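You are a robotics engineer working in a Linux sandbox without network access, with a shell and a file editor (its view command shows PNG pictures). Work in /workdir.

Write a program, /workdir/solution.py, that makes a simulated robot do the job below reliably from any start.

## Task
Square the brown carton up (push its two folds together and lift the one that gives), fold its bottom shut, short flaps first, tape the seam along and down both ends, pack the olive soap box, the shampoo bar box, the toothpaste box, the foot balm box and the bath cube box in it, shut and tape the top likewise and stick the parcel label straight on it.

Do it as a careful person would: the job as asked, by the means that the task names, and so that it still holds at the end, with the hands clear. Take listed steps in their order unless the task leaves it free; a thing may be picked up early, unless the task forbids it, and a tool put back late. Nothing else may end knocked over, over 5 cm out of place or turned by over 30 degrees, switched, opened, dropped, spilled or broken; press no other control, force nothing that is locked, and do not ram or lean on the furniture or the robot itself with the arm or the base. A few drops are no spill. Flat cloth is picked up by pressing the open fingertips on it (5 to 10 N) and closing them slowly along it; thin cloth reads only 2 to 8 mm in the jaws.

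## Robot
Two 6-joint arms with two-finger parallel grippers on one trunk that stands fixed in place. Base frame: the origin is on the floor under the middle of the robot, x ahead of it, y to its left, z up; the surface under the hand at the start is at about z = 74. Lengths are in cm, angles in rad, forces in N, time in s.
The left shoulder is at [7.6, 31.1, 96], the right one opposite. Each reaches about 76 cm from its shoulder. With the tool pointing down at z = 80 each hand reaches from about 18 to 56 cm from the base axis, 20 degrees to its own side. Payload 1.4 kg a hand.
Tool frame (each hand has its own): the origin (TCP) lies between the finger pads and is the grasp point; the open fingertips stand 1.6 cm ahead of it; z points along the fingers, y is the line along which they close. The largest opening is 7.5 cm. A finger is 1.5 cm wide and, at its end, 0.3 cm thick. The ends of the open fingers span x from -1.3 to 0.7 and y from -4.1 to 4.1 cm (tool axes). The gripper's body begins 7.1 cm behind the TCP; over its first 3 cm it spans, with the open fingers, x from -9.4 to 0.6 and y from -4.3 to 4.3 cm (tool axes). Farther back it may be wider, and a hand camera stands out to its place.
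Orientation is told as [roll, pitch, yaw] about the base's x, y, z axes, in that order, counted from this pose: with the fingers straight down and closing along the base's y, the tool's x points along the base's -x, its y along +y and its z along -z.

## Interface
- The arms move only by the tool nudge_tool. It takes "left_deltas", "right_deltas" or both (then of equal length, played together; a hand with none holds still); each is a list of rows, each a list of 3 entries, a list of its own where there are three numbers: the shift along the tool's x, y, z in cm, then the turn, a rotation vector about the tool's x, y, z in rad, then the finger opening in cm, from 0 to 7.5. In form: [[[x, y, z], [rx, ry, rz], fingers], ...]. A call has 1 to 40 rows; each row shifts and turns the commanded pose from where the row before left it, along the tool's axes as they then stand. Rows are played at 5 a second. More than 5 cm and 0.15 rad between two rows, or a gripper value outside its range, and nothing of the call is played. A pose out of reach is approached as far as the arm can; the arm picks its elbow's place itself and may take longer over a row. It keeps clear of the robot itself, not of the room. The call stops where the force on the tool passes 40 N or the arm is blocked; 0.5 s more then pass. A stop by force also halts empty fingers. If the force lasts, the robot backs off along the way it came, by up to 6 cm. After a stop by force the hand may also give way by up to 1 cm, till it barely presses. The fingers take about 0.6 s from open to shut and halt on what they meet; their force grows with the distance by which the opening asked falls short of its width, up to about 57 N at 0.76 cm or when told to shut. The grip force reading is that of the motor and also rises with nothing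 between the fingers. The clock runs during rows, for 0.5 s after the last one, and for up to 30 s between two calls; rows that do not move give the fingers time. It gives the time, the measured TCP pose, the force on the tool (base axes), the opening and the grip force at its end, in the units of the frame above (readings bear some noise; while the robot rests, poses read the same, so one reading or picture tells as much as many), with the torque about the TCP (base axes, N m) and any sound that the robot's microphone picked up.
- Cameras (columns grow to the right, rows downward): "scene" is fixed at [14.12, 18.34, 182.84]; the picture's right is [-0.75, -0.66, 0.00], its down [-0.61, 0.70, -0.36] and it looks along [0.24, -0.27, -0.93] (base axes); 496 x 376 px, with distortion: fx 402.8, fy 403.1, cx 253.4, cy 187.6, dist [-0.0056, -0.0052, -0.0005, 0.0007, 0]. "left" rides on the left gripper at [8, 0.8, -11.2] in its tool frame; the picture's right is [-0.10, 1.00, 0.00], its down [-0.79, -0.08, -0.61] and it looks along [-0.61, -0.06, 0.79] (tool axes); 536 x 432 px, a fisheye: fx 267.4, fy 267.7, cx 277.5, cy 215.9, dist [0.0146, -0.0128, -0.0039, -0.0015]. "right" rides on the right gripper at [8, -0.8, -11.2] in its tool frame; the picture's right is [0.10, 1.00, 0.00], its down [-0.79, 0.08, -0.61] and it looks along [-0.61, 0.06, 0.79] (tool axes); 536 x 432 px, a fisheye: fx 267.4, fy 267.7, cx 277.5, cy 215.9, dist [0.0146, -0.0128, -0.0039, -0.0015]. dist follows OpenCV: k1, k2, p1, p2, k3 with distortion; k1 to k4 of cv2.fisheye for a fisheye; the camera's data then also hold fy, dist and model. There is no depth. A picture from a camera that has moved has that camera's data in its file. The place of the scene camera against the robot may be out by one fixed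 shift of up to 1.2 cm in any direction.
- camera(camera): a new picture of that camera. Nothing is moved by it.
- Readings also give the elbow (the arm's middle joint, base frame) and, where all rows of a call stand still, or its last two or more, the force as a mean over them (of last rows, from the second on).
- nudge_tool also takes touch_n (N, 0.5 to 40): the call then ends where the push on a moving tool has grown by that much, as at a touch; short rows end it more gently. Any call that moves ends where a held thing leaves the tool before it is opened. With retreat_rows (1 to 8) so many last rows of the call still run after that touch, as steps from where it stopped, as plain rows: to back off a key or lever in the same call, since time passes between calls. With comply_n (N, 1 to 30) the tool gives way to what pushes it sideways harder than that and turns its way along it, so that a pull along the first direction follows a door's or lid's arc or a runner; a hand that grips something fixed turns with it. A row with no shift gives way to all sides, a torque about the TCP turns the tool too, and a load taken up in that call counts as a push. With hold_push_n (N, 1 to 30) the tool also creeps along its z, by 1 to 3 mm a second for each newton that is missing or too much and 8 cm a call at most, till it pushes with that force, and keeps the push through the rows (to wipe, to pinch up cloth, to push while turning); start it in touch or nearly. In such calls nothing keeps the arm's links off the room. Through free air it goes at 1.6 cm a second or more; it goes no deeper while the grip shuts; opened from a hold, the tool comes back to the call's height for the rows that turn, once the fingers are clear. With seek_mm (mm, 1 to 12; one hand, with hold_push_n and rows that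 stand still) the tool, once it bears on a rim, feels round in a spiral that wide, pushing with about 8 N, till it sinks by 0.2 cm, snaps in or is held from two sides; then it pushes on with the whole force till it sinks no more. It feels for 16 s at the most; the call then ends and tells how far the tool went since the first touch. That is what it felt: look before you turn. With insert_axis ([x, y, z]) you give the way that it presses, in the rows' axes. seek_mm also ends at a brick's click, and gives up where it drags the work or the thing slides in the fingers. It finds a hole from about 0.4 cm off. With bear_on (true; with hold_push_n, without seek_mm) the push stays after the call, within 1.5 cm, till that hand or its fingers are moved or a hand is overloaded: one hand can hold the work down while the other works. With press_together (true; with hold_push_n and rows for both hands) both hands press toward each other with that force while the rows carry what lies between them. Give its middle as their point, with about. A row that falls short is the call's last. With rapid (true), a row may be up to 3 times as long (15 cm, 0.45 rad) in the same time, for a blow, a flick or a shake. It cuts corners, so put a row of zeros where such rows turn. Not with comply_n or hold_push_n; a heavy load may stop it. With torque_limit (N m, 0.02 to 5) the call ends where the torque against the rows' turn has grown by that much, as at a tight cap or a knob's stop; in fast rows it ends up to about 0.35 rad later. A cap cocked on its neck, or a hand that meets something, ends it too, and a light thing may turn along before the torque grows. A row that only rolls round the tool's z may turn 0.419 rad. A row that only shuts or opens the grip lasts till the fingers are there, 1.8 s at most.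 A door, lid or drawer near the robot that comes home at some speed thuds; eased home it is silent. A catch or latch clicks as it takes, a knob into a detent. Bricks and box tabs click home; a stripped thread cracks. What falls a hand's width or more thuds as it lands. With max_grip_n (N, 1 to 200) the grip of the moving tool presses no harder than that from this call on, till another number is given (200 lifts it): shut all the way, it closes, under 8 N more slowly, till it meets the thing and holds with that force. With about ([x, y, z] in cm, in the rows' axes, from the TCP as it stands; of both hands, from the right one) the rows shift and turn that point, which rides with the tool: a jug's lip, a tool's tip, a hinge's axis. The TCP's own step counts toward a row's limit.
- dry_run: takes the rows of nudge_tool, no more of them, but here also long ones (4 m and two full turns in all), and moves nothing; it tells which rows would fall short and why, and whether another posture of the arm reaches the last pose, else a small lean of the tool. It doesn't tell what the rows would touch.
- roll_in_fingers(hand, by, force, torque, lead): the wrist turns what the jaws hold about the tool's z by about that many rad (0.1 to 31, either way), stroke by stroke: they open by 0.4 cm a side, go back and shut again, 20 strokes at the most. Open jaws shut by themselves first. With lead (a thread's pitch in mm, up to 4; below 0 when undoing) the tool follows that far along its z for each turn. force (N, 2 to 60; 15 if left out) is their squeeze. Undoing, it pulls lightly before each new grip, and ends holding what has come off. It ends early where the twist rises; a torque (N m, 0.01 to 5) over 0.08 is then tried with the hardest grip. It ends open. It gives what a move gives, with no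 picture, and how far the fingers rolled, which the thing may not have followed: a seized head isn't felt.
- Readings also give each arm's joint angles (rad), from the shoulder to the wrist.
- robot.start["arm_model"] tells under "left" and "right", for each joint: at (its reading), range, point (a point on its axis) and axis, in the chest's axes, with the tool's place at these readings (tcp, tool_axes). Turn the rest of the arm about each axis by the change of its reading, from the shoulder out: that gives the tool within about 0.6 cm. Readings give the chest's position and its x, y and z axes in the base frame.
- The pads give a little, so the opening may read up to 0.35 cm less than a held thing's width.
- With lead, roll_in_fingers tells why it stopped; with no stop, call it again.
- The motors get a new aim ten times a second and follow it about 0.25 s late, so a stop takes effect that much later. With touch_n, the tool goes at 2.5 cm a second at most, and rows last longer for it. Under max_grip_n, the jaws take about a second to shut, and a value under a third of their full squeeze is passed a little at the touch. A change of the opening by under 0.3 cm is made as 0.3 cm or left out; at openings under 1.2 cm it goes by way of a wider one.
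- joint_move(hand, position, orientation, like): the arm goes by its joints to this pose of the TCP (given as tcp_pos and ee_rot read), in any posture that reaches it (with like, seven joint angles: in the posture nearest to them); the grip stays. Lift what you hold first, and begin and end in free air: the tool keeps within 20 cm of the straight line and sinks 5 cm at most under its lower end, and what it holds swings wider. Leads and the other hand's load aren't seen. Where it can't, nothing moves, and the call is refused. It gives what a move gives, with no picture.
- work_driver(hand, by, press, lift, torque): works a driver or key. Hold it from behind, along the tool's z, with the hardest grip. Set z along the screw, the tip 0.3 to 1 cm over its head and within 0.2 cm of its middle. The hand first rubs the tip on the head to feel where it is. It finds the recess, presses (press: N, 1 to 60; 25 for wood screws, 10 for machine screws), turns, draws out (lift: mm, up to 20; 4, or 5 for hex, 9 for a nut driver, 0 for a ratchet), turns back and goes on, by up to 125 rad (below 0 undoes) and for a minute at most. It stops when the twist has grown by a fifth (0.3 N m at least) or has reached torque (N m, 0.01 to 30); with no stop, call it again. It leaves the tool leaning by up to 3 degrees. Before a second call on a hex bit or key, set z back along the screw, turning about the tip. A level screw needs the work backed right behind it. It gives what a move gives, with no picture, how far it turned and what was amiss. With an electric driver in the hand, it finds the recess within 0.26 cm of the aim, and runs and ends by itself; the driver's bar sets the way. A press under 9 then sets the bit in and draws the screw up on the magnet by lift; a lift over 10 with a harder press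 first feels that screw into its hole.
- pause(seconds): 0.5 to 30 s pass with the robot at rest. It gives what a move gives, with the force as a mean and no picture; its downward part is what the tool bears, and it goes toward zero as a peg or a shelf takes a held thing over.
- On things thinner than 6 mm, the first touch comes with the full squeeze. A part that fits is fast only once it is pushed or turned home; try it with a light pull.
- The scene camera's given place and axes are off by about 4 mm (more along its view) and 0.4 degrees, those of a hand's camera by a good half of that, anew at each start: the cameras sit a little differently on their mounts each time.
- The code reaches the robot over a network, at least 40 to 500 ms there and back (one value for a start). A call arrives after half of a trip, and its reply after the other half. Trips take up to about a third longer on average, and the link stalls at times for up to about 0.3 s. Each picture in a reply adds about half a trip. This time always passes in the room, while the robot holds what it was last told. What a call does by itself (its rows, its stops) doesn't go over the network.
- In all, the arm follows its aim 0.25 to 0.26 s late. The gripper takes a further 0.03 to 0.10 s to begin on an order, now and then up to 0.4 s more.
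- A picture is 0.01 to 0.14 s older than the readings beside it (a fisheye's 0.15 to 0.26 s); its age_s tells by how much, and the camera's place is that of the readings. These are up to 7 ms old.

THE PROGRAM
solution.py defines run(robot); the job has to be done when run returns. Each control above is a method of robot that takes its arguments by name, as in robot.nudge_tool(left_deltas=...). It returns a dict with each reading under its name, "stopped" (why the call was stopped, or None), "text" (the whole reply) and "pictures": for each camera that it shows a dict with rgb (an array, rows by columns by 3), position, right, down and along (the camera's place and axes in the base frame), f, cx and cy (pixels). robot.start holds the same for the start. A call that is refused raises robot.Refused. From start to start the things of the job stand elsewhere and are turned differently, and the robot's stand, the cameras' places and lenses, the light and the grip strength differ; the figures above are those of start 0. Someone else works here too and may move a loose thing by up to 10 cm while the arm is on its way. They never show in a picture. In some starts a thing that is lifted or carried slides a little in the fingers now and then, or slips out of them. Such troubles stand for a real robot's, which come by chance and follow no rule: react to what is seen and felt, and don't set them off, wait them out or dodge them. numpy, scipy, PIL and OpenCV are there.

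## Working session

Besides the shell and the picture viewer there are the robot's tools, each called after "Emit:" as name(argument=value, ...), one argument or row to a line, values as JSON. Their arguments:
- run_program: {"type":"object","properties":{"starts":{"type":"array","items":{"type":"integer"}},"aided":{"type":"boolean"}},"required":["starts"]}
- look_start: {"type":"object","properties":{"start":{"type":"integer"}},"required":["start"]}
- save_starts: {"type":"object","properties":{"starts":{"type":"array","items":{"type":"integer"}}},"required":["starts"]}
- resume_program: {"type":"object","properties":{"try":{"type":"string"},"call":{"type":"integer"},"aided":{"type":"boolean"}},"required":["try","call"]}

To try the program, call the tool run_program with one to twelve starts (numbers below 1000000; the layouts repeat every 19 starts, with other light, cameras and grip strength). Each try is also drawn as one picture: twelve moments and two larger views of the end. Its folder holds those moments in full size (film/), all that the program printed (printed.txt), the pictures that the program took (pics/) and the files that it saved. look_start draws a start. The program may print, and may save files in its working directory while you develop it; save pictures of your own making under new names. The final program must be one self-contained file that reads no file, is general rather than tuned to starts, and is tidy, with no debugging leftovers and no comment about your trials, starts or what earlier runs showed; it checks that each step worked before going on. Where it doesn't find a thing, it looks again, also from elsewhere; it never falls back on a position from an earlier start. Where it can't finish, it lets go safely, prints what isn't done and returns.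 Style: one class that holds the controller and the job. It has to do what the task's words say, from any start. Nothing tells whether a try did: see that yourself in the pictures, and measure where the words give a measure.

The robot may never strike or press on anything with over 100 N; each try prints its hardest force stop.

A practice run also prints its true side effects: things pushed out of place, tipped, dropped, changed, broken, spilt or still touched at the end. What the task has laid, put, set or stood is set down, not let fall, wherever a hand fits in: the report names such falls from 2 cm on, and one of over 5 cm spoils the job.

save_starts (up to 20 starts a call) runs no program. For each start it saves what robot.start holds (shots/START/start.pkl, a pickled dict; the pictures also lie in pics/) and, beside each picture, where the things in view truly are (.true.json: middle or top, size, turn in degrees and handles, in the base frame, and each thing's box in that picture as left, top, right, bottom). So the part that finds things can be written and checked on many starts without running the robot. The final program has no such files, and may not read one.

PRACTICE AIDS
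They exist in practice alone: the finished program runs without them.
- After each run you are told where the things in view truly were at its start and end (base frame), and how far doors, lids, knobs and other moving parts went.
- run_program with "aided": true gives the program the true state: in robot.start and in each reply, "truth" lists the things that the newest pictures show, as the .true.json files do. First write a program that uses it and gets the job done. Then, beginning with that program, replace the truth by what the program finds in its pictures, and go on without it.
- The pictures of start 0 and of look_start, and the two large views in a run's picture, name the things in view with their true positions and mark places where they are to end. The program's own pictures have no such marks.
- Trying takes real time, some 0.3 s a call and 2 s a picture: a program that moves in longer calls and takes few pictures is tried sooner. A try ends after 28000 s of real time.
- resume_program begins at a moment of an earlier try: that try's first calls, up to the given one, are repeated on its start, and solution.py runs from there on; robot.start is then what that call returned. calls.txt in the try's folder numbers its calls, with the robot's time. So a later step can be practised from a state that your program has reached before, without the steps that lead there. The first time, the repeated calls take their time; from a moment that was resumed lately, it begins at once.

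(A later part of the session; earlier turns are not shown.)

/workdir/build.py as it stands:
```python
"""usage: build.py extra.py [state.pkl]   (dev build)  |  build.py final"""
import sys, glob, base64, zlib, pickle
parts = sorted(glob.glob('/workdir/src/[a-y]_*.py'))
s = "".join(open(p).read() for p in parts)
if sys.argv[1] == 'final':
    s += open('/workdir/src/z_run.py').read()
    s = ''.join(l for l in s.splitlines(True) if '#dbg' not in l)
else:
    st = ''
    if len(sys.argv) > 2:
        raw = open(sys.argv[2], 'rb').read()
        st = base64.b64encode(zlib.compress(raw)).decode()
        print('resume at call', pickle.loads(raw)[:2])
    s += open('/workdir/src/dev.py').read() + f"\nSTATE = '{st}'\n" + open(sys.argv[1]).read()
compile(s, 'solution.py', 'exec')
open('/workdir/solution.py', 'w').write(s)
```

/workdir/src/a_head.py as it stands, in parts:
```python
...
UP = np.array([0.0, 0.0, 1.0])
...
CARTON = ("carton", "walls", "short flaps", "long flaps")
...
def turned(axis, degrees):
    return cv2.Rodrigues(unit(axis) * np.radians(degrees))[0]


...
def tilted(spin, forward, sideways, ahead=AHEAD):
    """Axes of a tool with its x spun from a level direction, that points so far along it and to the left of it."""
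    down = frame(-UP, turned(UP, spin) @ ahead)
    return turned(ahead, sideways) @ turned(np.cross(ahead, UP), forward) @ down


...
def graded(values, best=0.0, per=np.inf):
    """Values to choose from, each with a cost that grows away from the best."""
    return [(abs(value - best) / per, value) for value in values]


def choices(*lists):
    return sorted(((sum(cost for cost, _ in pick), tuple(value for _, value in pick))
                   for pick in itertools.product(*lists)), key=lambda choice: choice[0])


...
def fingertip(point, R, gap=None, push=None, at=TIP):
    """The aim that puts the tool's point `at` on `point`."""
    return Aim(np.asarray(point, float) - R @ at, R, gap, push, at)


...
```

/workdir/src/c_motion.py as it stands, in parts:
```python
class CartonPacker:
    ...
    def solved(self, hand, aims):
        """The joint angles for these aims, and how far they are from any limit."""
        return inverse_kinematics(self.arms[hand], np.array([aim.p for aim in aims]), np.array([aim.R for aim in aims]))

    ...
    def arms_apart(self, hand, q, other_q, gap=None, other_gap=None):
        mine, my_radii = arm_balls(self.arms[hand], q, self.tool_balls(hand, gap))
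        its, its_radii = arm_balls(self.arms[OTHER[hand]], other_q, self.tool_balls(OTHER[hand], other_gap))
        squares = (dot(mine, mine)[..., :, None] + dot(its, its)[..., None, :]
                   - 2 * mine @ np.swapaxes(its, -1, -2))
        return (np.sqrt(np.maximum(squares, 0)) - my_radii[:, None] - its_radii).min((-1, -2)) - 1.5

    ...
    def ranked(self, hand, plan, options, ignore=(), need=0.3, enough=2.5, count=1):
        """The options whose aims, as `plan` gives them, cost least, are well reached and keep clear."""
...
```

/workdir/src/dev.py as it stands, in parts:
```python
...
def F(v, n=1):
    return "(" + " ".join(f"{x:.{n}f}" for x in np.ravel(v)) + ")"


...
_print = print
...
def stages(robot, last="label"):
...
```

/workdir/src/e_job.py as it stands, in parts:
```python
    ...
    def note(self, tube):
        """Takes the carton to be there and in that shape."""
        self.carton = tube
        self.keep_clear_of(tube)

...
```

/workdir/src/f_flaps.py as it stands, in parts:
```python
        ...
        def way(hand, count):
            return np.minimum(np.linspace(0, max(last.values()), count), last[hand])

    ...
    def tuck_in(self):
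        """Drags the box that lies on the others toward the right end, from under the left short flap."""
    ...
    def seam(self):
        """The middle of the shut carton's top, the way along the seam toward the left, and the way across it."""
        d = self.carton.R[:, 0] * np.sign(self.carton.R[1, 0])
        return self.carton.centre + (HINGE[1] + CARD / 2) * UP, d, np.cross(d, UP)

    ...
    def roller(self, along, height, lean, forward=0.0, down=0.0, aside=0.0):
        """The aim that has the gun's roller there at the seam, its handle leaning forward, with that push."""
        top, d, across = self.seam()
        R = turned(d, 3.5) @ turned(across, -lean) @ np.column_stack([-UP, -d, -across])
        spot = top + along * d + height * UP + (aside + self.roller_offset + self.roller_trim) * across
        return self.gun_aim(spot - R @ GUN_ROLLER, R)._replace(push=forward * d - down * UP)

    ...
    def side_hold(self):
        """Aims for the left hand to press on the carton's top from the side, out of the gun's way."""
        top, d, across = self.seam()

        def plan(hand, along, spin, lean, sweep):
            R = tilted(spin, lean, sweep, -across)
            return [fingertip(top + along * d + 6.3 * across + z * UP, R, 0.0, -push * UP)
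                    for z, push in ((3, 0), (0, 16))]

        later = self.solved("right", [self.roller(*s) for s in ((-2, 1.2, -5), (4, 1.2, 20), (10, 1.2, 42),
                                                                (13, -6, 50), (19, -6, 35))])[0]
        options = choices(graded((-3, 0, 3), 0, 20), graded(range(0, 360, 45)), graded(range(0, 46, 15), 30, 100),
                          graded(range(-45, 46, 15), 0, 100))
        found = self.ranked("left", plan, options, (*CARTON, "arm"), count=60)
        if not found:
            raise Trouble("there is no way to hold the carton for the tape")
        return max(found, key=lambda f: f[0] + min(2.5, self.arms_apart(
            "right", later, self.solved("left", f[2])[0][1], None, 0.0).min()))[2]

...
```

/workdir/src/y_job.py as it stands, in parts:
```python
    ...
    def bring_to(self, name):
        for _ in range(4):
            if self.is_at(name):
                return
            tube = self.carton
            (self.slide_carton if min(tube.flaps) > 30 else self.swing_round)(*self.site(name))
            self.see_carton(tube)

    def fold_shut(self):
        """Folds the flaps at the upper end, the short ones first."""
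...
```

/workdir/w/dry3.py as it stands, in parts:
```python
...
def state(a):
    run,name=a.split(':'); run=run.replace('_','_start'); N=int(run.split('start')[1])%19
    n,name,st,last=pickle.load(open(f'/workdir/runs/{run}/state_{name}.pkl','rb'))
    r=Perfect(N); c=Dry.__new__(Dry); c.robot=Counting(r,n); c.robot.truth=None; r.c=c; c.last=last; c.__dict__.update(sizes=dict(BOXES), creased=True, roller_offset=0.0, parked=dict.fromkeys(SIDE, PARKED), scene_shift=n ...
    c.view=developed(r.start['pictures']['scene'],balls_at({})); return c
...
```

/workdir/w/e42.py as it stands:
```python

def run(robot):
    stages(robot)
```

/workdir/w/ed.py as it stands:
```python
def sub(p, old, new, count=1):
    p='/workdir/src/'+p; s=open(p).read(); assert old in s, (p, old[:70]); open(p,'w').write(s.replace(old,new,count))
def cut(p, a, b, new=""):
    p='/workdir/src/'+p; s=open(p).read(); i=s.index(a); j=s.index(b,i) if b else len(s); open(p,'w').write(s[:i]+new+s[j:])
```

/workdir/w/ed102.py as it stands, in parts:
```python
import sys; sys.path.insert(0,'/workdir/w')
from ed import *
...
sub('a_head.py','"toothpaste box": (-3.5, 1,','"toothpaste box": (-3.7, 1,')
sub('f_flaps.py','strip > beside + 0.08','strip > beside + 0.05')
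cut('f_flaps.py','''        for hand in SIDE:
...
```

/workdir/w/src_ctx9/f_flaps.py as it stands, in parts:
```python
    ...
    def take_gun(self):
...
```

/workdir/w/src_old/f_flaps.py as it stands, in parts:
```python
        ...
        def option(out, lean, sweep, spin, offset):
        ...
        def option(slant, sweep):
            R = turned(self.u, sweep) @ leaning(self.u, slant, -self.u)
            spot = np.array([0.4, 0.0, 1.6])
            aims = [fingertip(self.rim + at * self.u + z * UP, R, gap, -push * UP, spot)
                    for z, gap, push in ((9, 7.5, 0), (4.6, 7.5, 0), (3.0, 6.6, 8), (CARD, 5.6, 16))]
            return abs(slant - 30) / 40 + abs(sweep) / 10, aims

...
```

```bash
cd /workdir && sed -n 1,40p w/dry3.py; cat w/off.py | head -30
```

```text
"""dry3.py 077_223:p2,077_226:p2 'stage;stage' [-v] : plans from a real state"""
from dry2 import *
from off import _print
def state(a):
    run,name=a.split(':'); run=run.replace('_','_start'); N=int(run.split('start')[1])%19
    n,name,st,last=pickle.load(open(f'/workdir/runs/{run}/state_{name}.pkl','rb'))
    r=Perfect(N); c=Dry.__new__(Dry); c.robot=Counting(r,n); c.robot.truth=None; r.c=c; c.last=last; c.__dict__.update(sizes=dict(BOXES), creased=True, roller_offset=0.0, parked=dict.fromkeys(SIDE, PARKED), scene_shift=np.zeros(3), body_margin=0.0); c.__dict__.update(revive(st)); c.blocks.pop("robot",None); c.acts=[]
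    c.view=developed(r.start['pictures']['scene'],balls_at({})); return c
if __name__=="__main__":
  for a in sys.argv[1].split(','):
    t0=time.time(); c=state(a)
    try:
        for st in sys.argv[2].split(";"): eval("c."+st)
        res="ok"
    except Trouble as e: res="TROUBLE "+st+" "+str(e)+" | "+" < ".join(f.name for f in traceback.extract_tb(e.__traceback__)[::-1][:4])
    _print(a,res,*c.acts,f"cpu={time.time()-t0:.0f}",flush=True)
"""offline harness: from off import *; c=dummy()"""
import glob, pickle, sys
exec("".join(open(p).read() for p in sorted(glob.glob('/workdir/src/[a-y]_*.py'))) + open('/workdir/src/dev.py').read())
class Fake:
    Refused = RuntimeError
    def __init__(s, start=0): s.start = pickle.load(open(f'/workdir/shots/{start}/start.pkl','rb'))
print = _print
def dummy(start=0):
    c = Dev(Counting(Fake(start), 0))
    for h in SIDE: c.aim[h] = Aim(*chain(AS_READ[h], PARKED)[2:], 0.0, np.zeros(3), TIP)
    return c
```

```bash
cd /workdir && cat > w/s36.py <<'E'
from dry3 import *
from off import _print
for o in ((315,45,30),(0,45,30),(315,30,30),(270,45,30),(315,45,15),(315,30,45),(0,45,45)):
    _print(o, F(tilted(*o)[2],2))
for a in ("101_302:fold1","101_302:fold2","101_336:fold2"):
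    c=state(a); c.take_gun()
    top,d,across=c.seam()
    def plan(hand, along, spin, lean, sweep):
        R = tilted(spin, lean, sweep, -across)
        return [fingertip(top + along * d + 6.3 * across + z * UP, R, 0.0, -push * UP) for z, push in ((3, 0), (0, 16))]
    later = c.solved("right", [c.roller(*s) for s in ((-2, 1.2, -5), (4, 1.2, 20), (10, 1.2, 42),(13, -6, 50), (19, -6, 35))])[0]
    options = choices(graded((-3, 0, 3), 0, 20), graded(range(0, 360, 45)), graded(range(0, 46, 15), 30, 100),graded(range(-45, 46, 15), 0, 100))
    found = c.ranked("left", plan, options, (*CARTON, "arm"), count=400)
    L=[(f[0]+min(2.5,ap:=c.arms_apart("right", later, c.solved("left", f[2])[0][1], None, 0.0).min()),ap,f[1],f[2][0].R[2]) for f in found]
    _print(a)
    for s,ap,o,r in sorted(L,key=lambda l:-l[0])[:9]: _print("  %.2f %.1f"%(s,ap),o,F(r,2))
E
w/py s36.py
```

```text
(315, 45, 30) (0.08 -0.79 -0.61)
(0, 45, 30) (0.61 -0.50 -0.61)
(315, 30, 30) (-0.05 -0.66 -0.75)
(270, 45, 30) (-0.50 -0.61 -0.61)
(315, 45, 15) (0.30 -0.67 -0.68)
(315, 30, 45) (-0.25 -0.75 -0.61)
(0, 45, 45) (0.50 -0.71 -0.50)
101_302:fold1
  1.80 2.2 (0, 315, 45, 30) (0.08 -0.79 -0.61)
  1.71 2.3 (0, 315, 45, 45) (-0.15 -0.85 -0.50)
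  1.62 2.1 (0, 270, 45, 30) (-0.50 -0.61 -0.61)
  1.53 2.0 (0, 0, 45, 30) (0.61 -0.50 -0.61)
  1.52 2.1 (0, 270, 45, 45) (-0.71 -0.50 -0.50)
  1.46 2.1 (0, 0, 45, 45) (0.50 -0.71 -0.50)
  1.44 1.7 (0, 270, 30, 30) (-0.50 -0.43 -0.75)
  1.40 1.8 (3, 270, 30, 15) (-0.26 -0.48 -0.84)
  1.37 1.8 (-3, 270, 30, 30) (-0.50 -0.43 -0.75)
101_302:fold2
  1.21 1.7 (0, 315, 45, 30) (0.08 -0.79 -0.61)
  1.14 1.6 (0, 315, 45, 15) (0.30 -0.67 -0.68)
  1.14 1.7 (0, 315, 45, 45) (-0.15 -0.85 -0.50)
  1.00 1.2 (0, 270, 30, 15) (-0.26 -0.48 -0.84)
  0.98 1.3 (0, 0, 45, 15) (0.68 -0.26 -0.68)
  0.96 1.4 (0, 270, 45, 30) (-0.50 -0.61 -0.61)
  0.92 1.4 (0, 0, 45, 30) (0.61 -0.50 -0.61)
  0.87 1.5 (0, 270, 45, 45) (-0.71 -0.50 -0.50)
  0.86 1.5 (0, 0, 45, 45) (0.50 -0.71 -0.50)
101_336:fold2
  1.39 1.8 (0, 315, 45, 30) (0.08 -0.79 -0.61)
  1.31 1.9 (0, 315, 45, 45) (-0.15 -0.85 -0.50)
  1.16 1.5 (0, 0, 45, 15) (0.68 -0.26 -0.68)
  1.16 1.6 (0, 270, 45, 30) (-0.50 -0.61 -0.61)
  1.10 1.5 (0, 0, 45, 30) (0.61 -0.50 -0.61)
  1.09 1.4 (0, 270, 30, 15) (-0.26 -0.48 -0.84)
  1.07 1.7 (0, 270, 45, 45) (-0.71 -0.50 -0.50)
  1.04 1.6 (0, 0, 45, 45) (0.50 -0.71 -0.50)
  1.00 1.3 (3, 270, 30, 15) (-0.26 -0.48 -0.84)
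```

```bash
cd /workdir && cat > w/ed103.py <<'E'
import sys; sys.path.insert(0,'/workdir/w')
from ed import *
sub('f_flaps.py','''        found = self.ranked("left", plan, options, (*CARTON, "arm"), count=60)''',
'''        options = [(cost, option) for cost, option in options if abs(tilted(*option[1:])[2, 1]) < 0.63]
        found = self.ranked("left", plan, options, (*CARTON, "arm"), count=60)''')
sub('f_flaps.py','''"""Aims for the left hand to press on the carton's top from the side, out of the gun's way."""''',
'''"""Aims for the left hand to press on the carton's top from the side, out of the gun's way, and with the
        fingers' ends: their thin edges would dig into the card."""''')
E
python3 w/ed103.py; cat > w/s37.py <<'E'
from dry3 import *
from off import _print
c=state("101_317:p5"); c.bring_to("fold"); c.note(c.carton._replace(flaps=(62,0,62,0)))
c.tuck_in(); _print(c.acts)
c=state("101_302:fold2"); c.note(c.carton._replace(centre=np.array([47.8,5.3,c.carton.centre[2]]),R=turned(UP,12)@c.carton.R)); c.fold_shut(); _print(c.acts, c.carton.centre)
c=state("101_302:fold1"); c.note(c.carton._replace(centre=np.array([44,-13.3,c.carton.centre[2]]),R=turned(UP,-15)@c.carton.R)); c.fold_shut(); _print(c.acts, c.carton.centre)
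E
w/py s37.py -v | cut -c1-200
```

```text
   pair take the carton by its flaps -1.16 {'left': (1, 1, -50, 3.5, 0), 'right': (3, 1, -10, 0, 0)} ['(0.27 6.33)', '(0.30 5.45)']
       l: e=(-0.0 -0.0 0.0) f=(-0.0 0.0 0.0) g=0.2 r: e=(-0.0 -0.0 -0.0) f=(0.0 0.0 -0.0) g=0.2 
       l: e=(-0.0 -0.0 0.0) f=(-0.0 0.0 0.0) g=0.2 r: e=(-0.0 -0.0 0.0) f=(0.0 0.0 -0.0) g=0.2 
   choose shift the box in the carton [(-2.29, 'left', (0, -20, -10)), (-1.80, 'right', (180, 20, 0))]
       r: e=(0.0 0.0 0.0) f=(0.0 0.0 -0.0) g=0.2 
[]
   pair slide the carton -1.27 {'left': (np.float64(9.0), 5, 180, 10), 'right': (np.float64(9.0), -5, 180, 30)} ['(0.38 4.66)', '(0.29 3.90)']
       l: e=(-0.0 0.0 0.0) f=(-0.0 0.0 -7.0) g=2.0 r: e=(0.0 -0.0 -0.0) f=(0.0 0.0 -7.0) g=2.0 
       l: e=(0.0 0.0 0.0) f=(-1.5 -2.6 -7.0) g=2.0 r: e=(0.0 0.0 0.0) f=(-1.8 -2.4 -7.0) g=2.0 
   choose fold a long flap [(-1.58, 'left', (-5, (0, 50, 45)))]
      slip ['(1.28)']
      flap 476 (-1.7 6.7 -0.0 0.0) {}
      flap 477 (8.6 6.7 1.0 -0.0) {}
      flap 478 (18.9 6.7 1.0 -0.1) {}
      flap 479 (29.2 6.7 1.0 -0.1) {}
      flap 480 (39.4 6.5 1.0 -0.1) {}
      flap 481 (49.6 6.3 1.0 -0.2) {}
      flap 482 (59.7 6.2 1.0 -0.2) {}
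      flap 483 (69.8 6.0 1.0 -0.2) {}
      flap 484 (79.9 5.8 1.0 -0.3) {}
       l: e=(-0.0 0.0 -0.0) f=(0.0 0.0 -14.6) g=0.2 
   choose fold a long flap [(-0.31, 'right', (-5, (100, 70, 15)))]
      slip ['(0.01)']
      flap 487 (-1.7 6.7 0.0 -0.0) {}
      flap 488 (8.6 6.7 1.0 -0.0) {}
      flap 489 (18.9 6.7 1.0 -0.1) {}
      flap 490 (29.2 6.7 1.0 -0.1) {}
      flap 491 (39.4 6.5 1.0 -0.1) {}
      flap 492 (49.6 6.3 1.0 -0.2) {}
      flap 493 (59.7 6.2 1.0 -0.2) {}
      flap 494 (69.8 6.0 1.0 -0.2) {}
      flap 495 (79.9 5.8 1.0 -0.3) {}
       r: e=(-0.0 0.0 0.0) f=(-0.0 -0.0 -16.0) g=0.2 
['slide(40 -7 -33)'] [39.7   -7.    79.275]
   pair slide the carton -1.43 {'left': (np.float64(9.0), -5, 180, 30), 'right': (np.float64(9.0), -5, 180, 20)} ['(0.44 6.13)', '(0.28 5.41)']
       l: e=(-0.0 0.0 0.0) f=(0.0 0.0 -7.0) g=2.0 r: e=(0.0 -0.0 0.0) f=(0.0 0.0 -7.0) g=2.0 
       l: e=(0.0 -0.0 0.0) f=(-2.4 1.8 -7.0) g=2.0 r: e=(0.0 -0.0 -0.0) f=(-0.7 2.9 -7.0) g=2.0 
   choose fold a long flap [(-1.59, 'left', (-5, (0, 50, 60)))]
      slip ['(1.20)']
      flap 213 (-1.7 6.7 -0.0 0.0) {}
      flap 214 (8.6 6.7 1.0 -0.0) {}
      flap 215 (18.9 6.7 1.0 -0.1) {}
      flap 216 (29.2 6.7 1.0 -0.1) {}
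      flap 217 (39.4 6.5 1.0 -0.1) {}
      flap 218 (49.6 6.3 1.0 -0.2) {}
      flap 219 (59.7 6.2 1.0 -0.2) {}
      flap 220 (69.8 6.0 1.0 -0.2) {}
      flap 221 (79.9 5.8 1.0 -0.3) {}
       l: e=(0.0 0.0 0.0) f=(-0.0 0.0 -13.5) g=0.2 
   choose fold a long flap [(-0.16, 'right', (-5, (100, 70, 0)))]
      slip ['(0.00)']
      flap 224 (-1.7 6.7 0.0 0.0) {}
      flap 225 (8.6 6.7 1.0 -0.0) {}
      flap 226 (18.9 6.7 1.0 -0.1) {}
      flap 227 (29.2 6.7 1.0 -0.1) {}
      flap 228 (39.4 6.5 1.0 -0.1) {}
      flap 229 (49.6 6.3 1.0 -0.2) {}
      flap 230 (59.7 6.2 1.0 -0.2) {}
      flap 231 (69.8 6.0 1.0 -0.2) {}
      flap 232 (79.9 5.8 1.0 -0.3) {}
       r: e=(0.0 -0.0 -0.0) f=(-0.0 -0.0 -16.0) g=0.2 
['slide(40 -7 -33)'] [39.7 -7.  87.1]
```

```bash
cd /workdir
cat > w/e56.py <<'E'
def run(robot):
    stages(robot, "fold2")
E
python3 build.py w/e56.py runs/101_start317/state_p5.pkl
```

```text
resume at call (414, 'p5')
```

Emit:
resume_program(
  try="101_start317",
  call=414,
  aided=true,
)

```text
start 317: the program ran to its end; ended at 1297 s after 73 calls; force stops 0; side effects: none; picture: runs/107_start317/film.png
truly, at the start (base frame, cm): brown carton middle [44.2, -6.5, 74.2], turned -82.0 degrees; olive soap box middle [48.7, 33.0, 75.5], turned -101.0 degrees; brown carton inside top [39.8, -7.1, 82.3], turned -82.0 degrees; shampoo bar box middle [38.2, 35.6, 75.5], turned -175.0 degrees; toothpaste box middle [44.3, 16.3, 75.5], turned 161.0 degrees; foot balm box middle [66.6, -17.0, 75.8], turned 125.0 degrees; bath cube box middle [66.2, 1.9, 75.6], turned -72.0 degrees; parcel label middle [68.5, -32.9, 81.5], turned -111.0 degrees; brown carton right bottom flap middle [38.5, -27.0, 74.5], turned to -0.0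 degrees (shut 90.0, open 0.0); brown carton left bottom flap middle [35.1, -4.3, 74.8], turned to 0.0 degrees (shut 90.0, open 0.0); brown carton back bottom flap middle [37.6, -23.6, 75.1], turned to 0.0 degrees (shut 90.0, open 0.0); brown carton left wall middle [43.7, -3.0, 74.8], turned to 2.0 degrees (shut 90.0, open 0.0); brown carton front bottom flap middle [35.2, -7.8, 74.2], turned to 0.0 degrees (shut 90.0, open 0.0); blue tape gun middle [54.1, -52.8, 76.9], turned 7.0 degrees; brown carton back wall middle [46.6, -22.3, 75.1], turned to 178.0 degrees (shut 90.0, open 0.0); brown carton left top flap middle [52.4, -1.7, 74.8], turned to 0.0 degrees (shut 90.0, open 0.0)
truly, at the end (base frame, cm): brown carton middle [44.2, -0.6, 79.2], turned -36.0 degrees; brown carton inside top [39.5, -7.2, 74.8], turned -36.0 degrees; foot balm box middle [43.3, -14.0, 76.5], turned -127.0 degrees; bath cube box middle [37.2, -8.8, 76.2], turned -38.0 degrees; parcel label middle [68.5, -32.9, 81.5], turned -111.0 degrees
truly, parts that move: brown carton right bottom flap turns from 90 (shut) to 0 (open) degrees: -0 at the start, -0 to 162.5 on the way, 89.7 at the end; brown carton left bottom flap turns from 90 (shut) to 0 (open) degrees: 0 at the start, -0.2 to 162 on the way, 89.9 at the end; brown carton back bottom flap turns from 90 (shut) to 0 (open) degrees: 0 at the start, -5.5 to 90.8 on the way, 90 at the end; brown carton left wall turns from 90 (shut) to 0 (open) degrees: 2 at the start, 2 to 134.6 on the way, 89.2 at the end; brown carton front bottom flap turns from 90 (shut) to 0 (open) degrees: 0 at the start, -5 to 90.7 on the way, 90 at the end; brown carton back wall turns from 90 (shut) to 0 (open) degrees: 178 at the start, 45.4 to 178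 on the way, 90.8 at the end; brown carton left top flap turns from 90 (shut) to 0 (open) degrees: 0 at the start, -0.6 to 166.3 on the way, 101.3 at the end; brown carton front top flap turns from 90 (shut) to 0 (open) degrees: 0 at the start, -0.5 to 90.9 on the way, 53.1 at the end
trouble fold2 428 a short flap does not go in
done
```

```bash
cd /workdir && grep -v "flap [0-9]" runs/107_start317/log.txt | cut -c1-190 | sed -n '12,60p'
```

```text
      top 1 (0.00 0.00)
      top 1 (0.07 0.00)
   SEE[423] (40.6 -3.0 79.3) yaw -88 sh 90 fl (-5 -6 5 8) agree 0.89 sup 0.74 (1.07 0.69) | err (-0.6 0.5) yaw 1.2 sh 0.1  [49.4, -3.3, 79.2] | exp (0.4 -1.0) -2 -0
   pair fold the short flaps -0.01 {'left': (180, 40, 0), 'right': (180, 40, 0)} ['(0.60 1.97)', '(0.54 2.07)']
      still (1.00 1.09)
  T426 pushed wall=89 btf=-1 lbf=90 ltf=107 rbf=90 rtf=108 ([49.4, -3.3, 79.2], -89.0, 90) 
       l: e=(3.8 -2.1 3.8) f=(-0.4 4.0 -11.5) g=0.0 r: e=(0.5 -0.6 0.3) f=(0.0 0.8 -6.7) g=0.0 
!! TROUBLE fold2 428 a short flap does not go in | None | shut_short_flaps < fold_shut < attempt
Trouble: a short flap does not go in.
      top 1 (0.48 0.00)
   SEE[434] (41.4 -3.4 79.3) yaw -89 sh 90 fl (95 -0 91 73) agree 0.94 sup 0.96 (1.16 1.09 1.14 1.09 1.16 1.03 1.04) | err (0.2 0.0) yaw 0.1 sh 0.1  [49.4, -3.3, 79.2] | exp (-0.8 0.4) 1 0
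   find[434s] gun 0.00/0.97/(-0.0) (55 -53 26) at (55.0 -52.6 26.2)
   choose shift the box in the carton [(-2.26, 'left', (0, -20, -10)), (-1.80, 'right', (180, 20, 0))]
      still (1.00 0.27)
   ** MOVED[437] toothpaste box [44.9, -4.2, 79.6] 90.0 -> [45.2, -6.3, 79.5] 90.0 hand 17
  T437 tucked wall=89 btf=-1 fbf=90 ltf=61 rbf=90 rtf=61 ([49.4, -3.3, 79.2], -89.0, 90) 
       r: e=(0.1 -0.2 0.3) f=(0.0 0.1 -0.8) g=0.0 
  T438 packed wall=89 btf=-1 fbf=90 ltf=61 rbf=90 rtf=61 ([49.4, -3.3, 79.2], -89.0, 90) 
        olive so (0.8 3.9 2.1) yaw 2 tilt 3 [74.4, 77.8]
        shampoo  (-7.8 3.7 2.2) yaw 1 tilt 0 [74.7, 77.7]
        toothpas (-3.0 3.7 5.5) yaw -1 tilt 90 [77.7, 81.3]
        foot bal (-7.0 -3.5 2.5) yaw 88 tilt 0 [74.7, 78.3]
        bath cub (1.0 -2.8 2.2) yaw -3 tilt 3 [74.4, 78.0]
   SEE[440] (41.7 -3.5 79.3) yaw -89 sh 90 fl (62 1 67 -0) agree 0.95 sup 0.83 (1.16) | err (0.5 -0.1) yaw 0.3 sh 0.1  [49.4, -3.3, 79.2] | exp (-0.2 0.1) -0 -0
   pair fold the short flaps -0.01 {'left': (180, 40, 0), 'right': (180, 40, 0)} ['(0.57 1.97)', '(0.53 2.07)']
      still (1.00 0.27)
  T443 pushed wall=89 btf=-1 lbf=90 ltf=166 rbf=90 rtf=107 ([49.4, -3.3, 79.2], -89.0, 90) 
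       l: e=(-0.2 1.2 -0.2) f=(-0.1 2.7 -1.6) g=0.0 r: e=(0.3 -0.2 0.3) f=(0.2 -0.1 -6.1) g=0.0 
   SEE[447] (41.8 -3.5 79.3) yaw -89 sh 90 fl (66 2 96 -1) agree 0.95 sup 0.85 (1.17) | err (0.5 -0.1) yaw 0.2 sh 0.1  [49.4, -3.3, 79.2] | exp (-0.1 0.0) 0 -0
   pair take the carton by its flaps -1.67 {'left': (1, 1, -50, 7, 0), 'right': (3, 1, 10, 0, 5)} ['(0.33 6.23)', '(0.20 5.31)']
      still (1.00 0.59)
  T451 gripped wall=89 bbf=90 btf=-4 lbf=90 ltf=101 rtf=64 ([49.8, -3.3, 79.2], -90.0, 90) 
       l: e=(0.1 0.2 -0.2) f=(-0.1 -0.2 0.1) g=0.26 r: e=(-0.2 -0.2 0.1) f=(0.5 -0.1 0.1) g=0.26 
   ** MOVED[452] olive soap box [45.6, -2.5, 76.1] 92.0 -> [41.2, -3.4, 76.1] 147.0 hand 15
   ** MOVED[452] shampoo bar box [45.6, -11.1, 76.2] 92.0 -> [48.1, -8.5, 76.2] 146.0 hand 20
   ** MOVED[452] toothpaste box [45.6, -6.3, 79.5] 89.0 -> [44.2, -5.7, 79.5] 143.0 hand 15
   ** MOVED[452] foot balm box [38.4, -10.4, 76.5] 179.0 -> [43.3, -14.0, 76.5] -127.0 hand 17
   ** MOVED[452] bath cube box [39.0, -2.4, 76.2] -92.0 -> [37.2, -8.8, 76.2] -38.0 hand 15
  T452 led wall=89 bbf=90 btf=-4 lbf=90 ltf=101 rtf=64 ([44.2, -0.6, 79.2], -36.0, 90) 
       l: e=(0.2 -0.1 -0.1) f=(-0.7 1.4 1.7) g=0.26 r: e=(0.1 -0.2 -0.1) f=(-1.0 0.6 1.3) g=0.26 
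   SEE[456] (39.8 -7.4 79.3) yaw -35 sh 90 fl (66 1 98 1) agree 0.95 sup 0.87 (1.16 0.74) | err (0.4 -0.2) yaw 0.8 sh 0.1  [44.2, -0.6, 79.2] | exp (-0.1 0.4) 2 -0
   choose hold the short flap down [(-0.51, 'right', (0, -10, 0))]
      still (1.00 0.00)
  T459 pinned wall=89 bbf=90 btf=-1 fbf=90 ltf=101 rbf=90 rtf=108 ([44.2, -0.6, 79.2], -36.0, 90) 
       r: e=(-0.8 -0.4 -0.5) f=(-0.1 -0.1 -20.5) g=0.0 
   choose fold a long flap [(-1.98, 'left', (-5, (320, 50, 60)))]
      slip ['(1.42)']
  T471 pushed wall=89 bbf=90 btf=-1 fbf=90 ftf=91 ltf=102 rbf=90 rtf=108 ([44.2, -0.6, 79.2], -36.0, 90) 
       l: e=(-0.6 0.1 -0.8) f=(0.6 0.7 -13.6) g=0.0 
```

```bash
cd /workdir && rm -rf /tmp/src_108 && cp -r src /tmp/src_108 && python3 build.py w/e42.py
```

```text
(no output)
```

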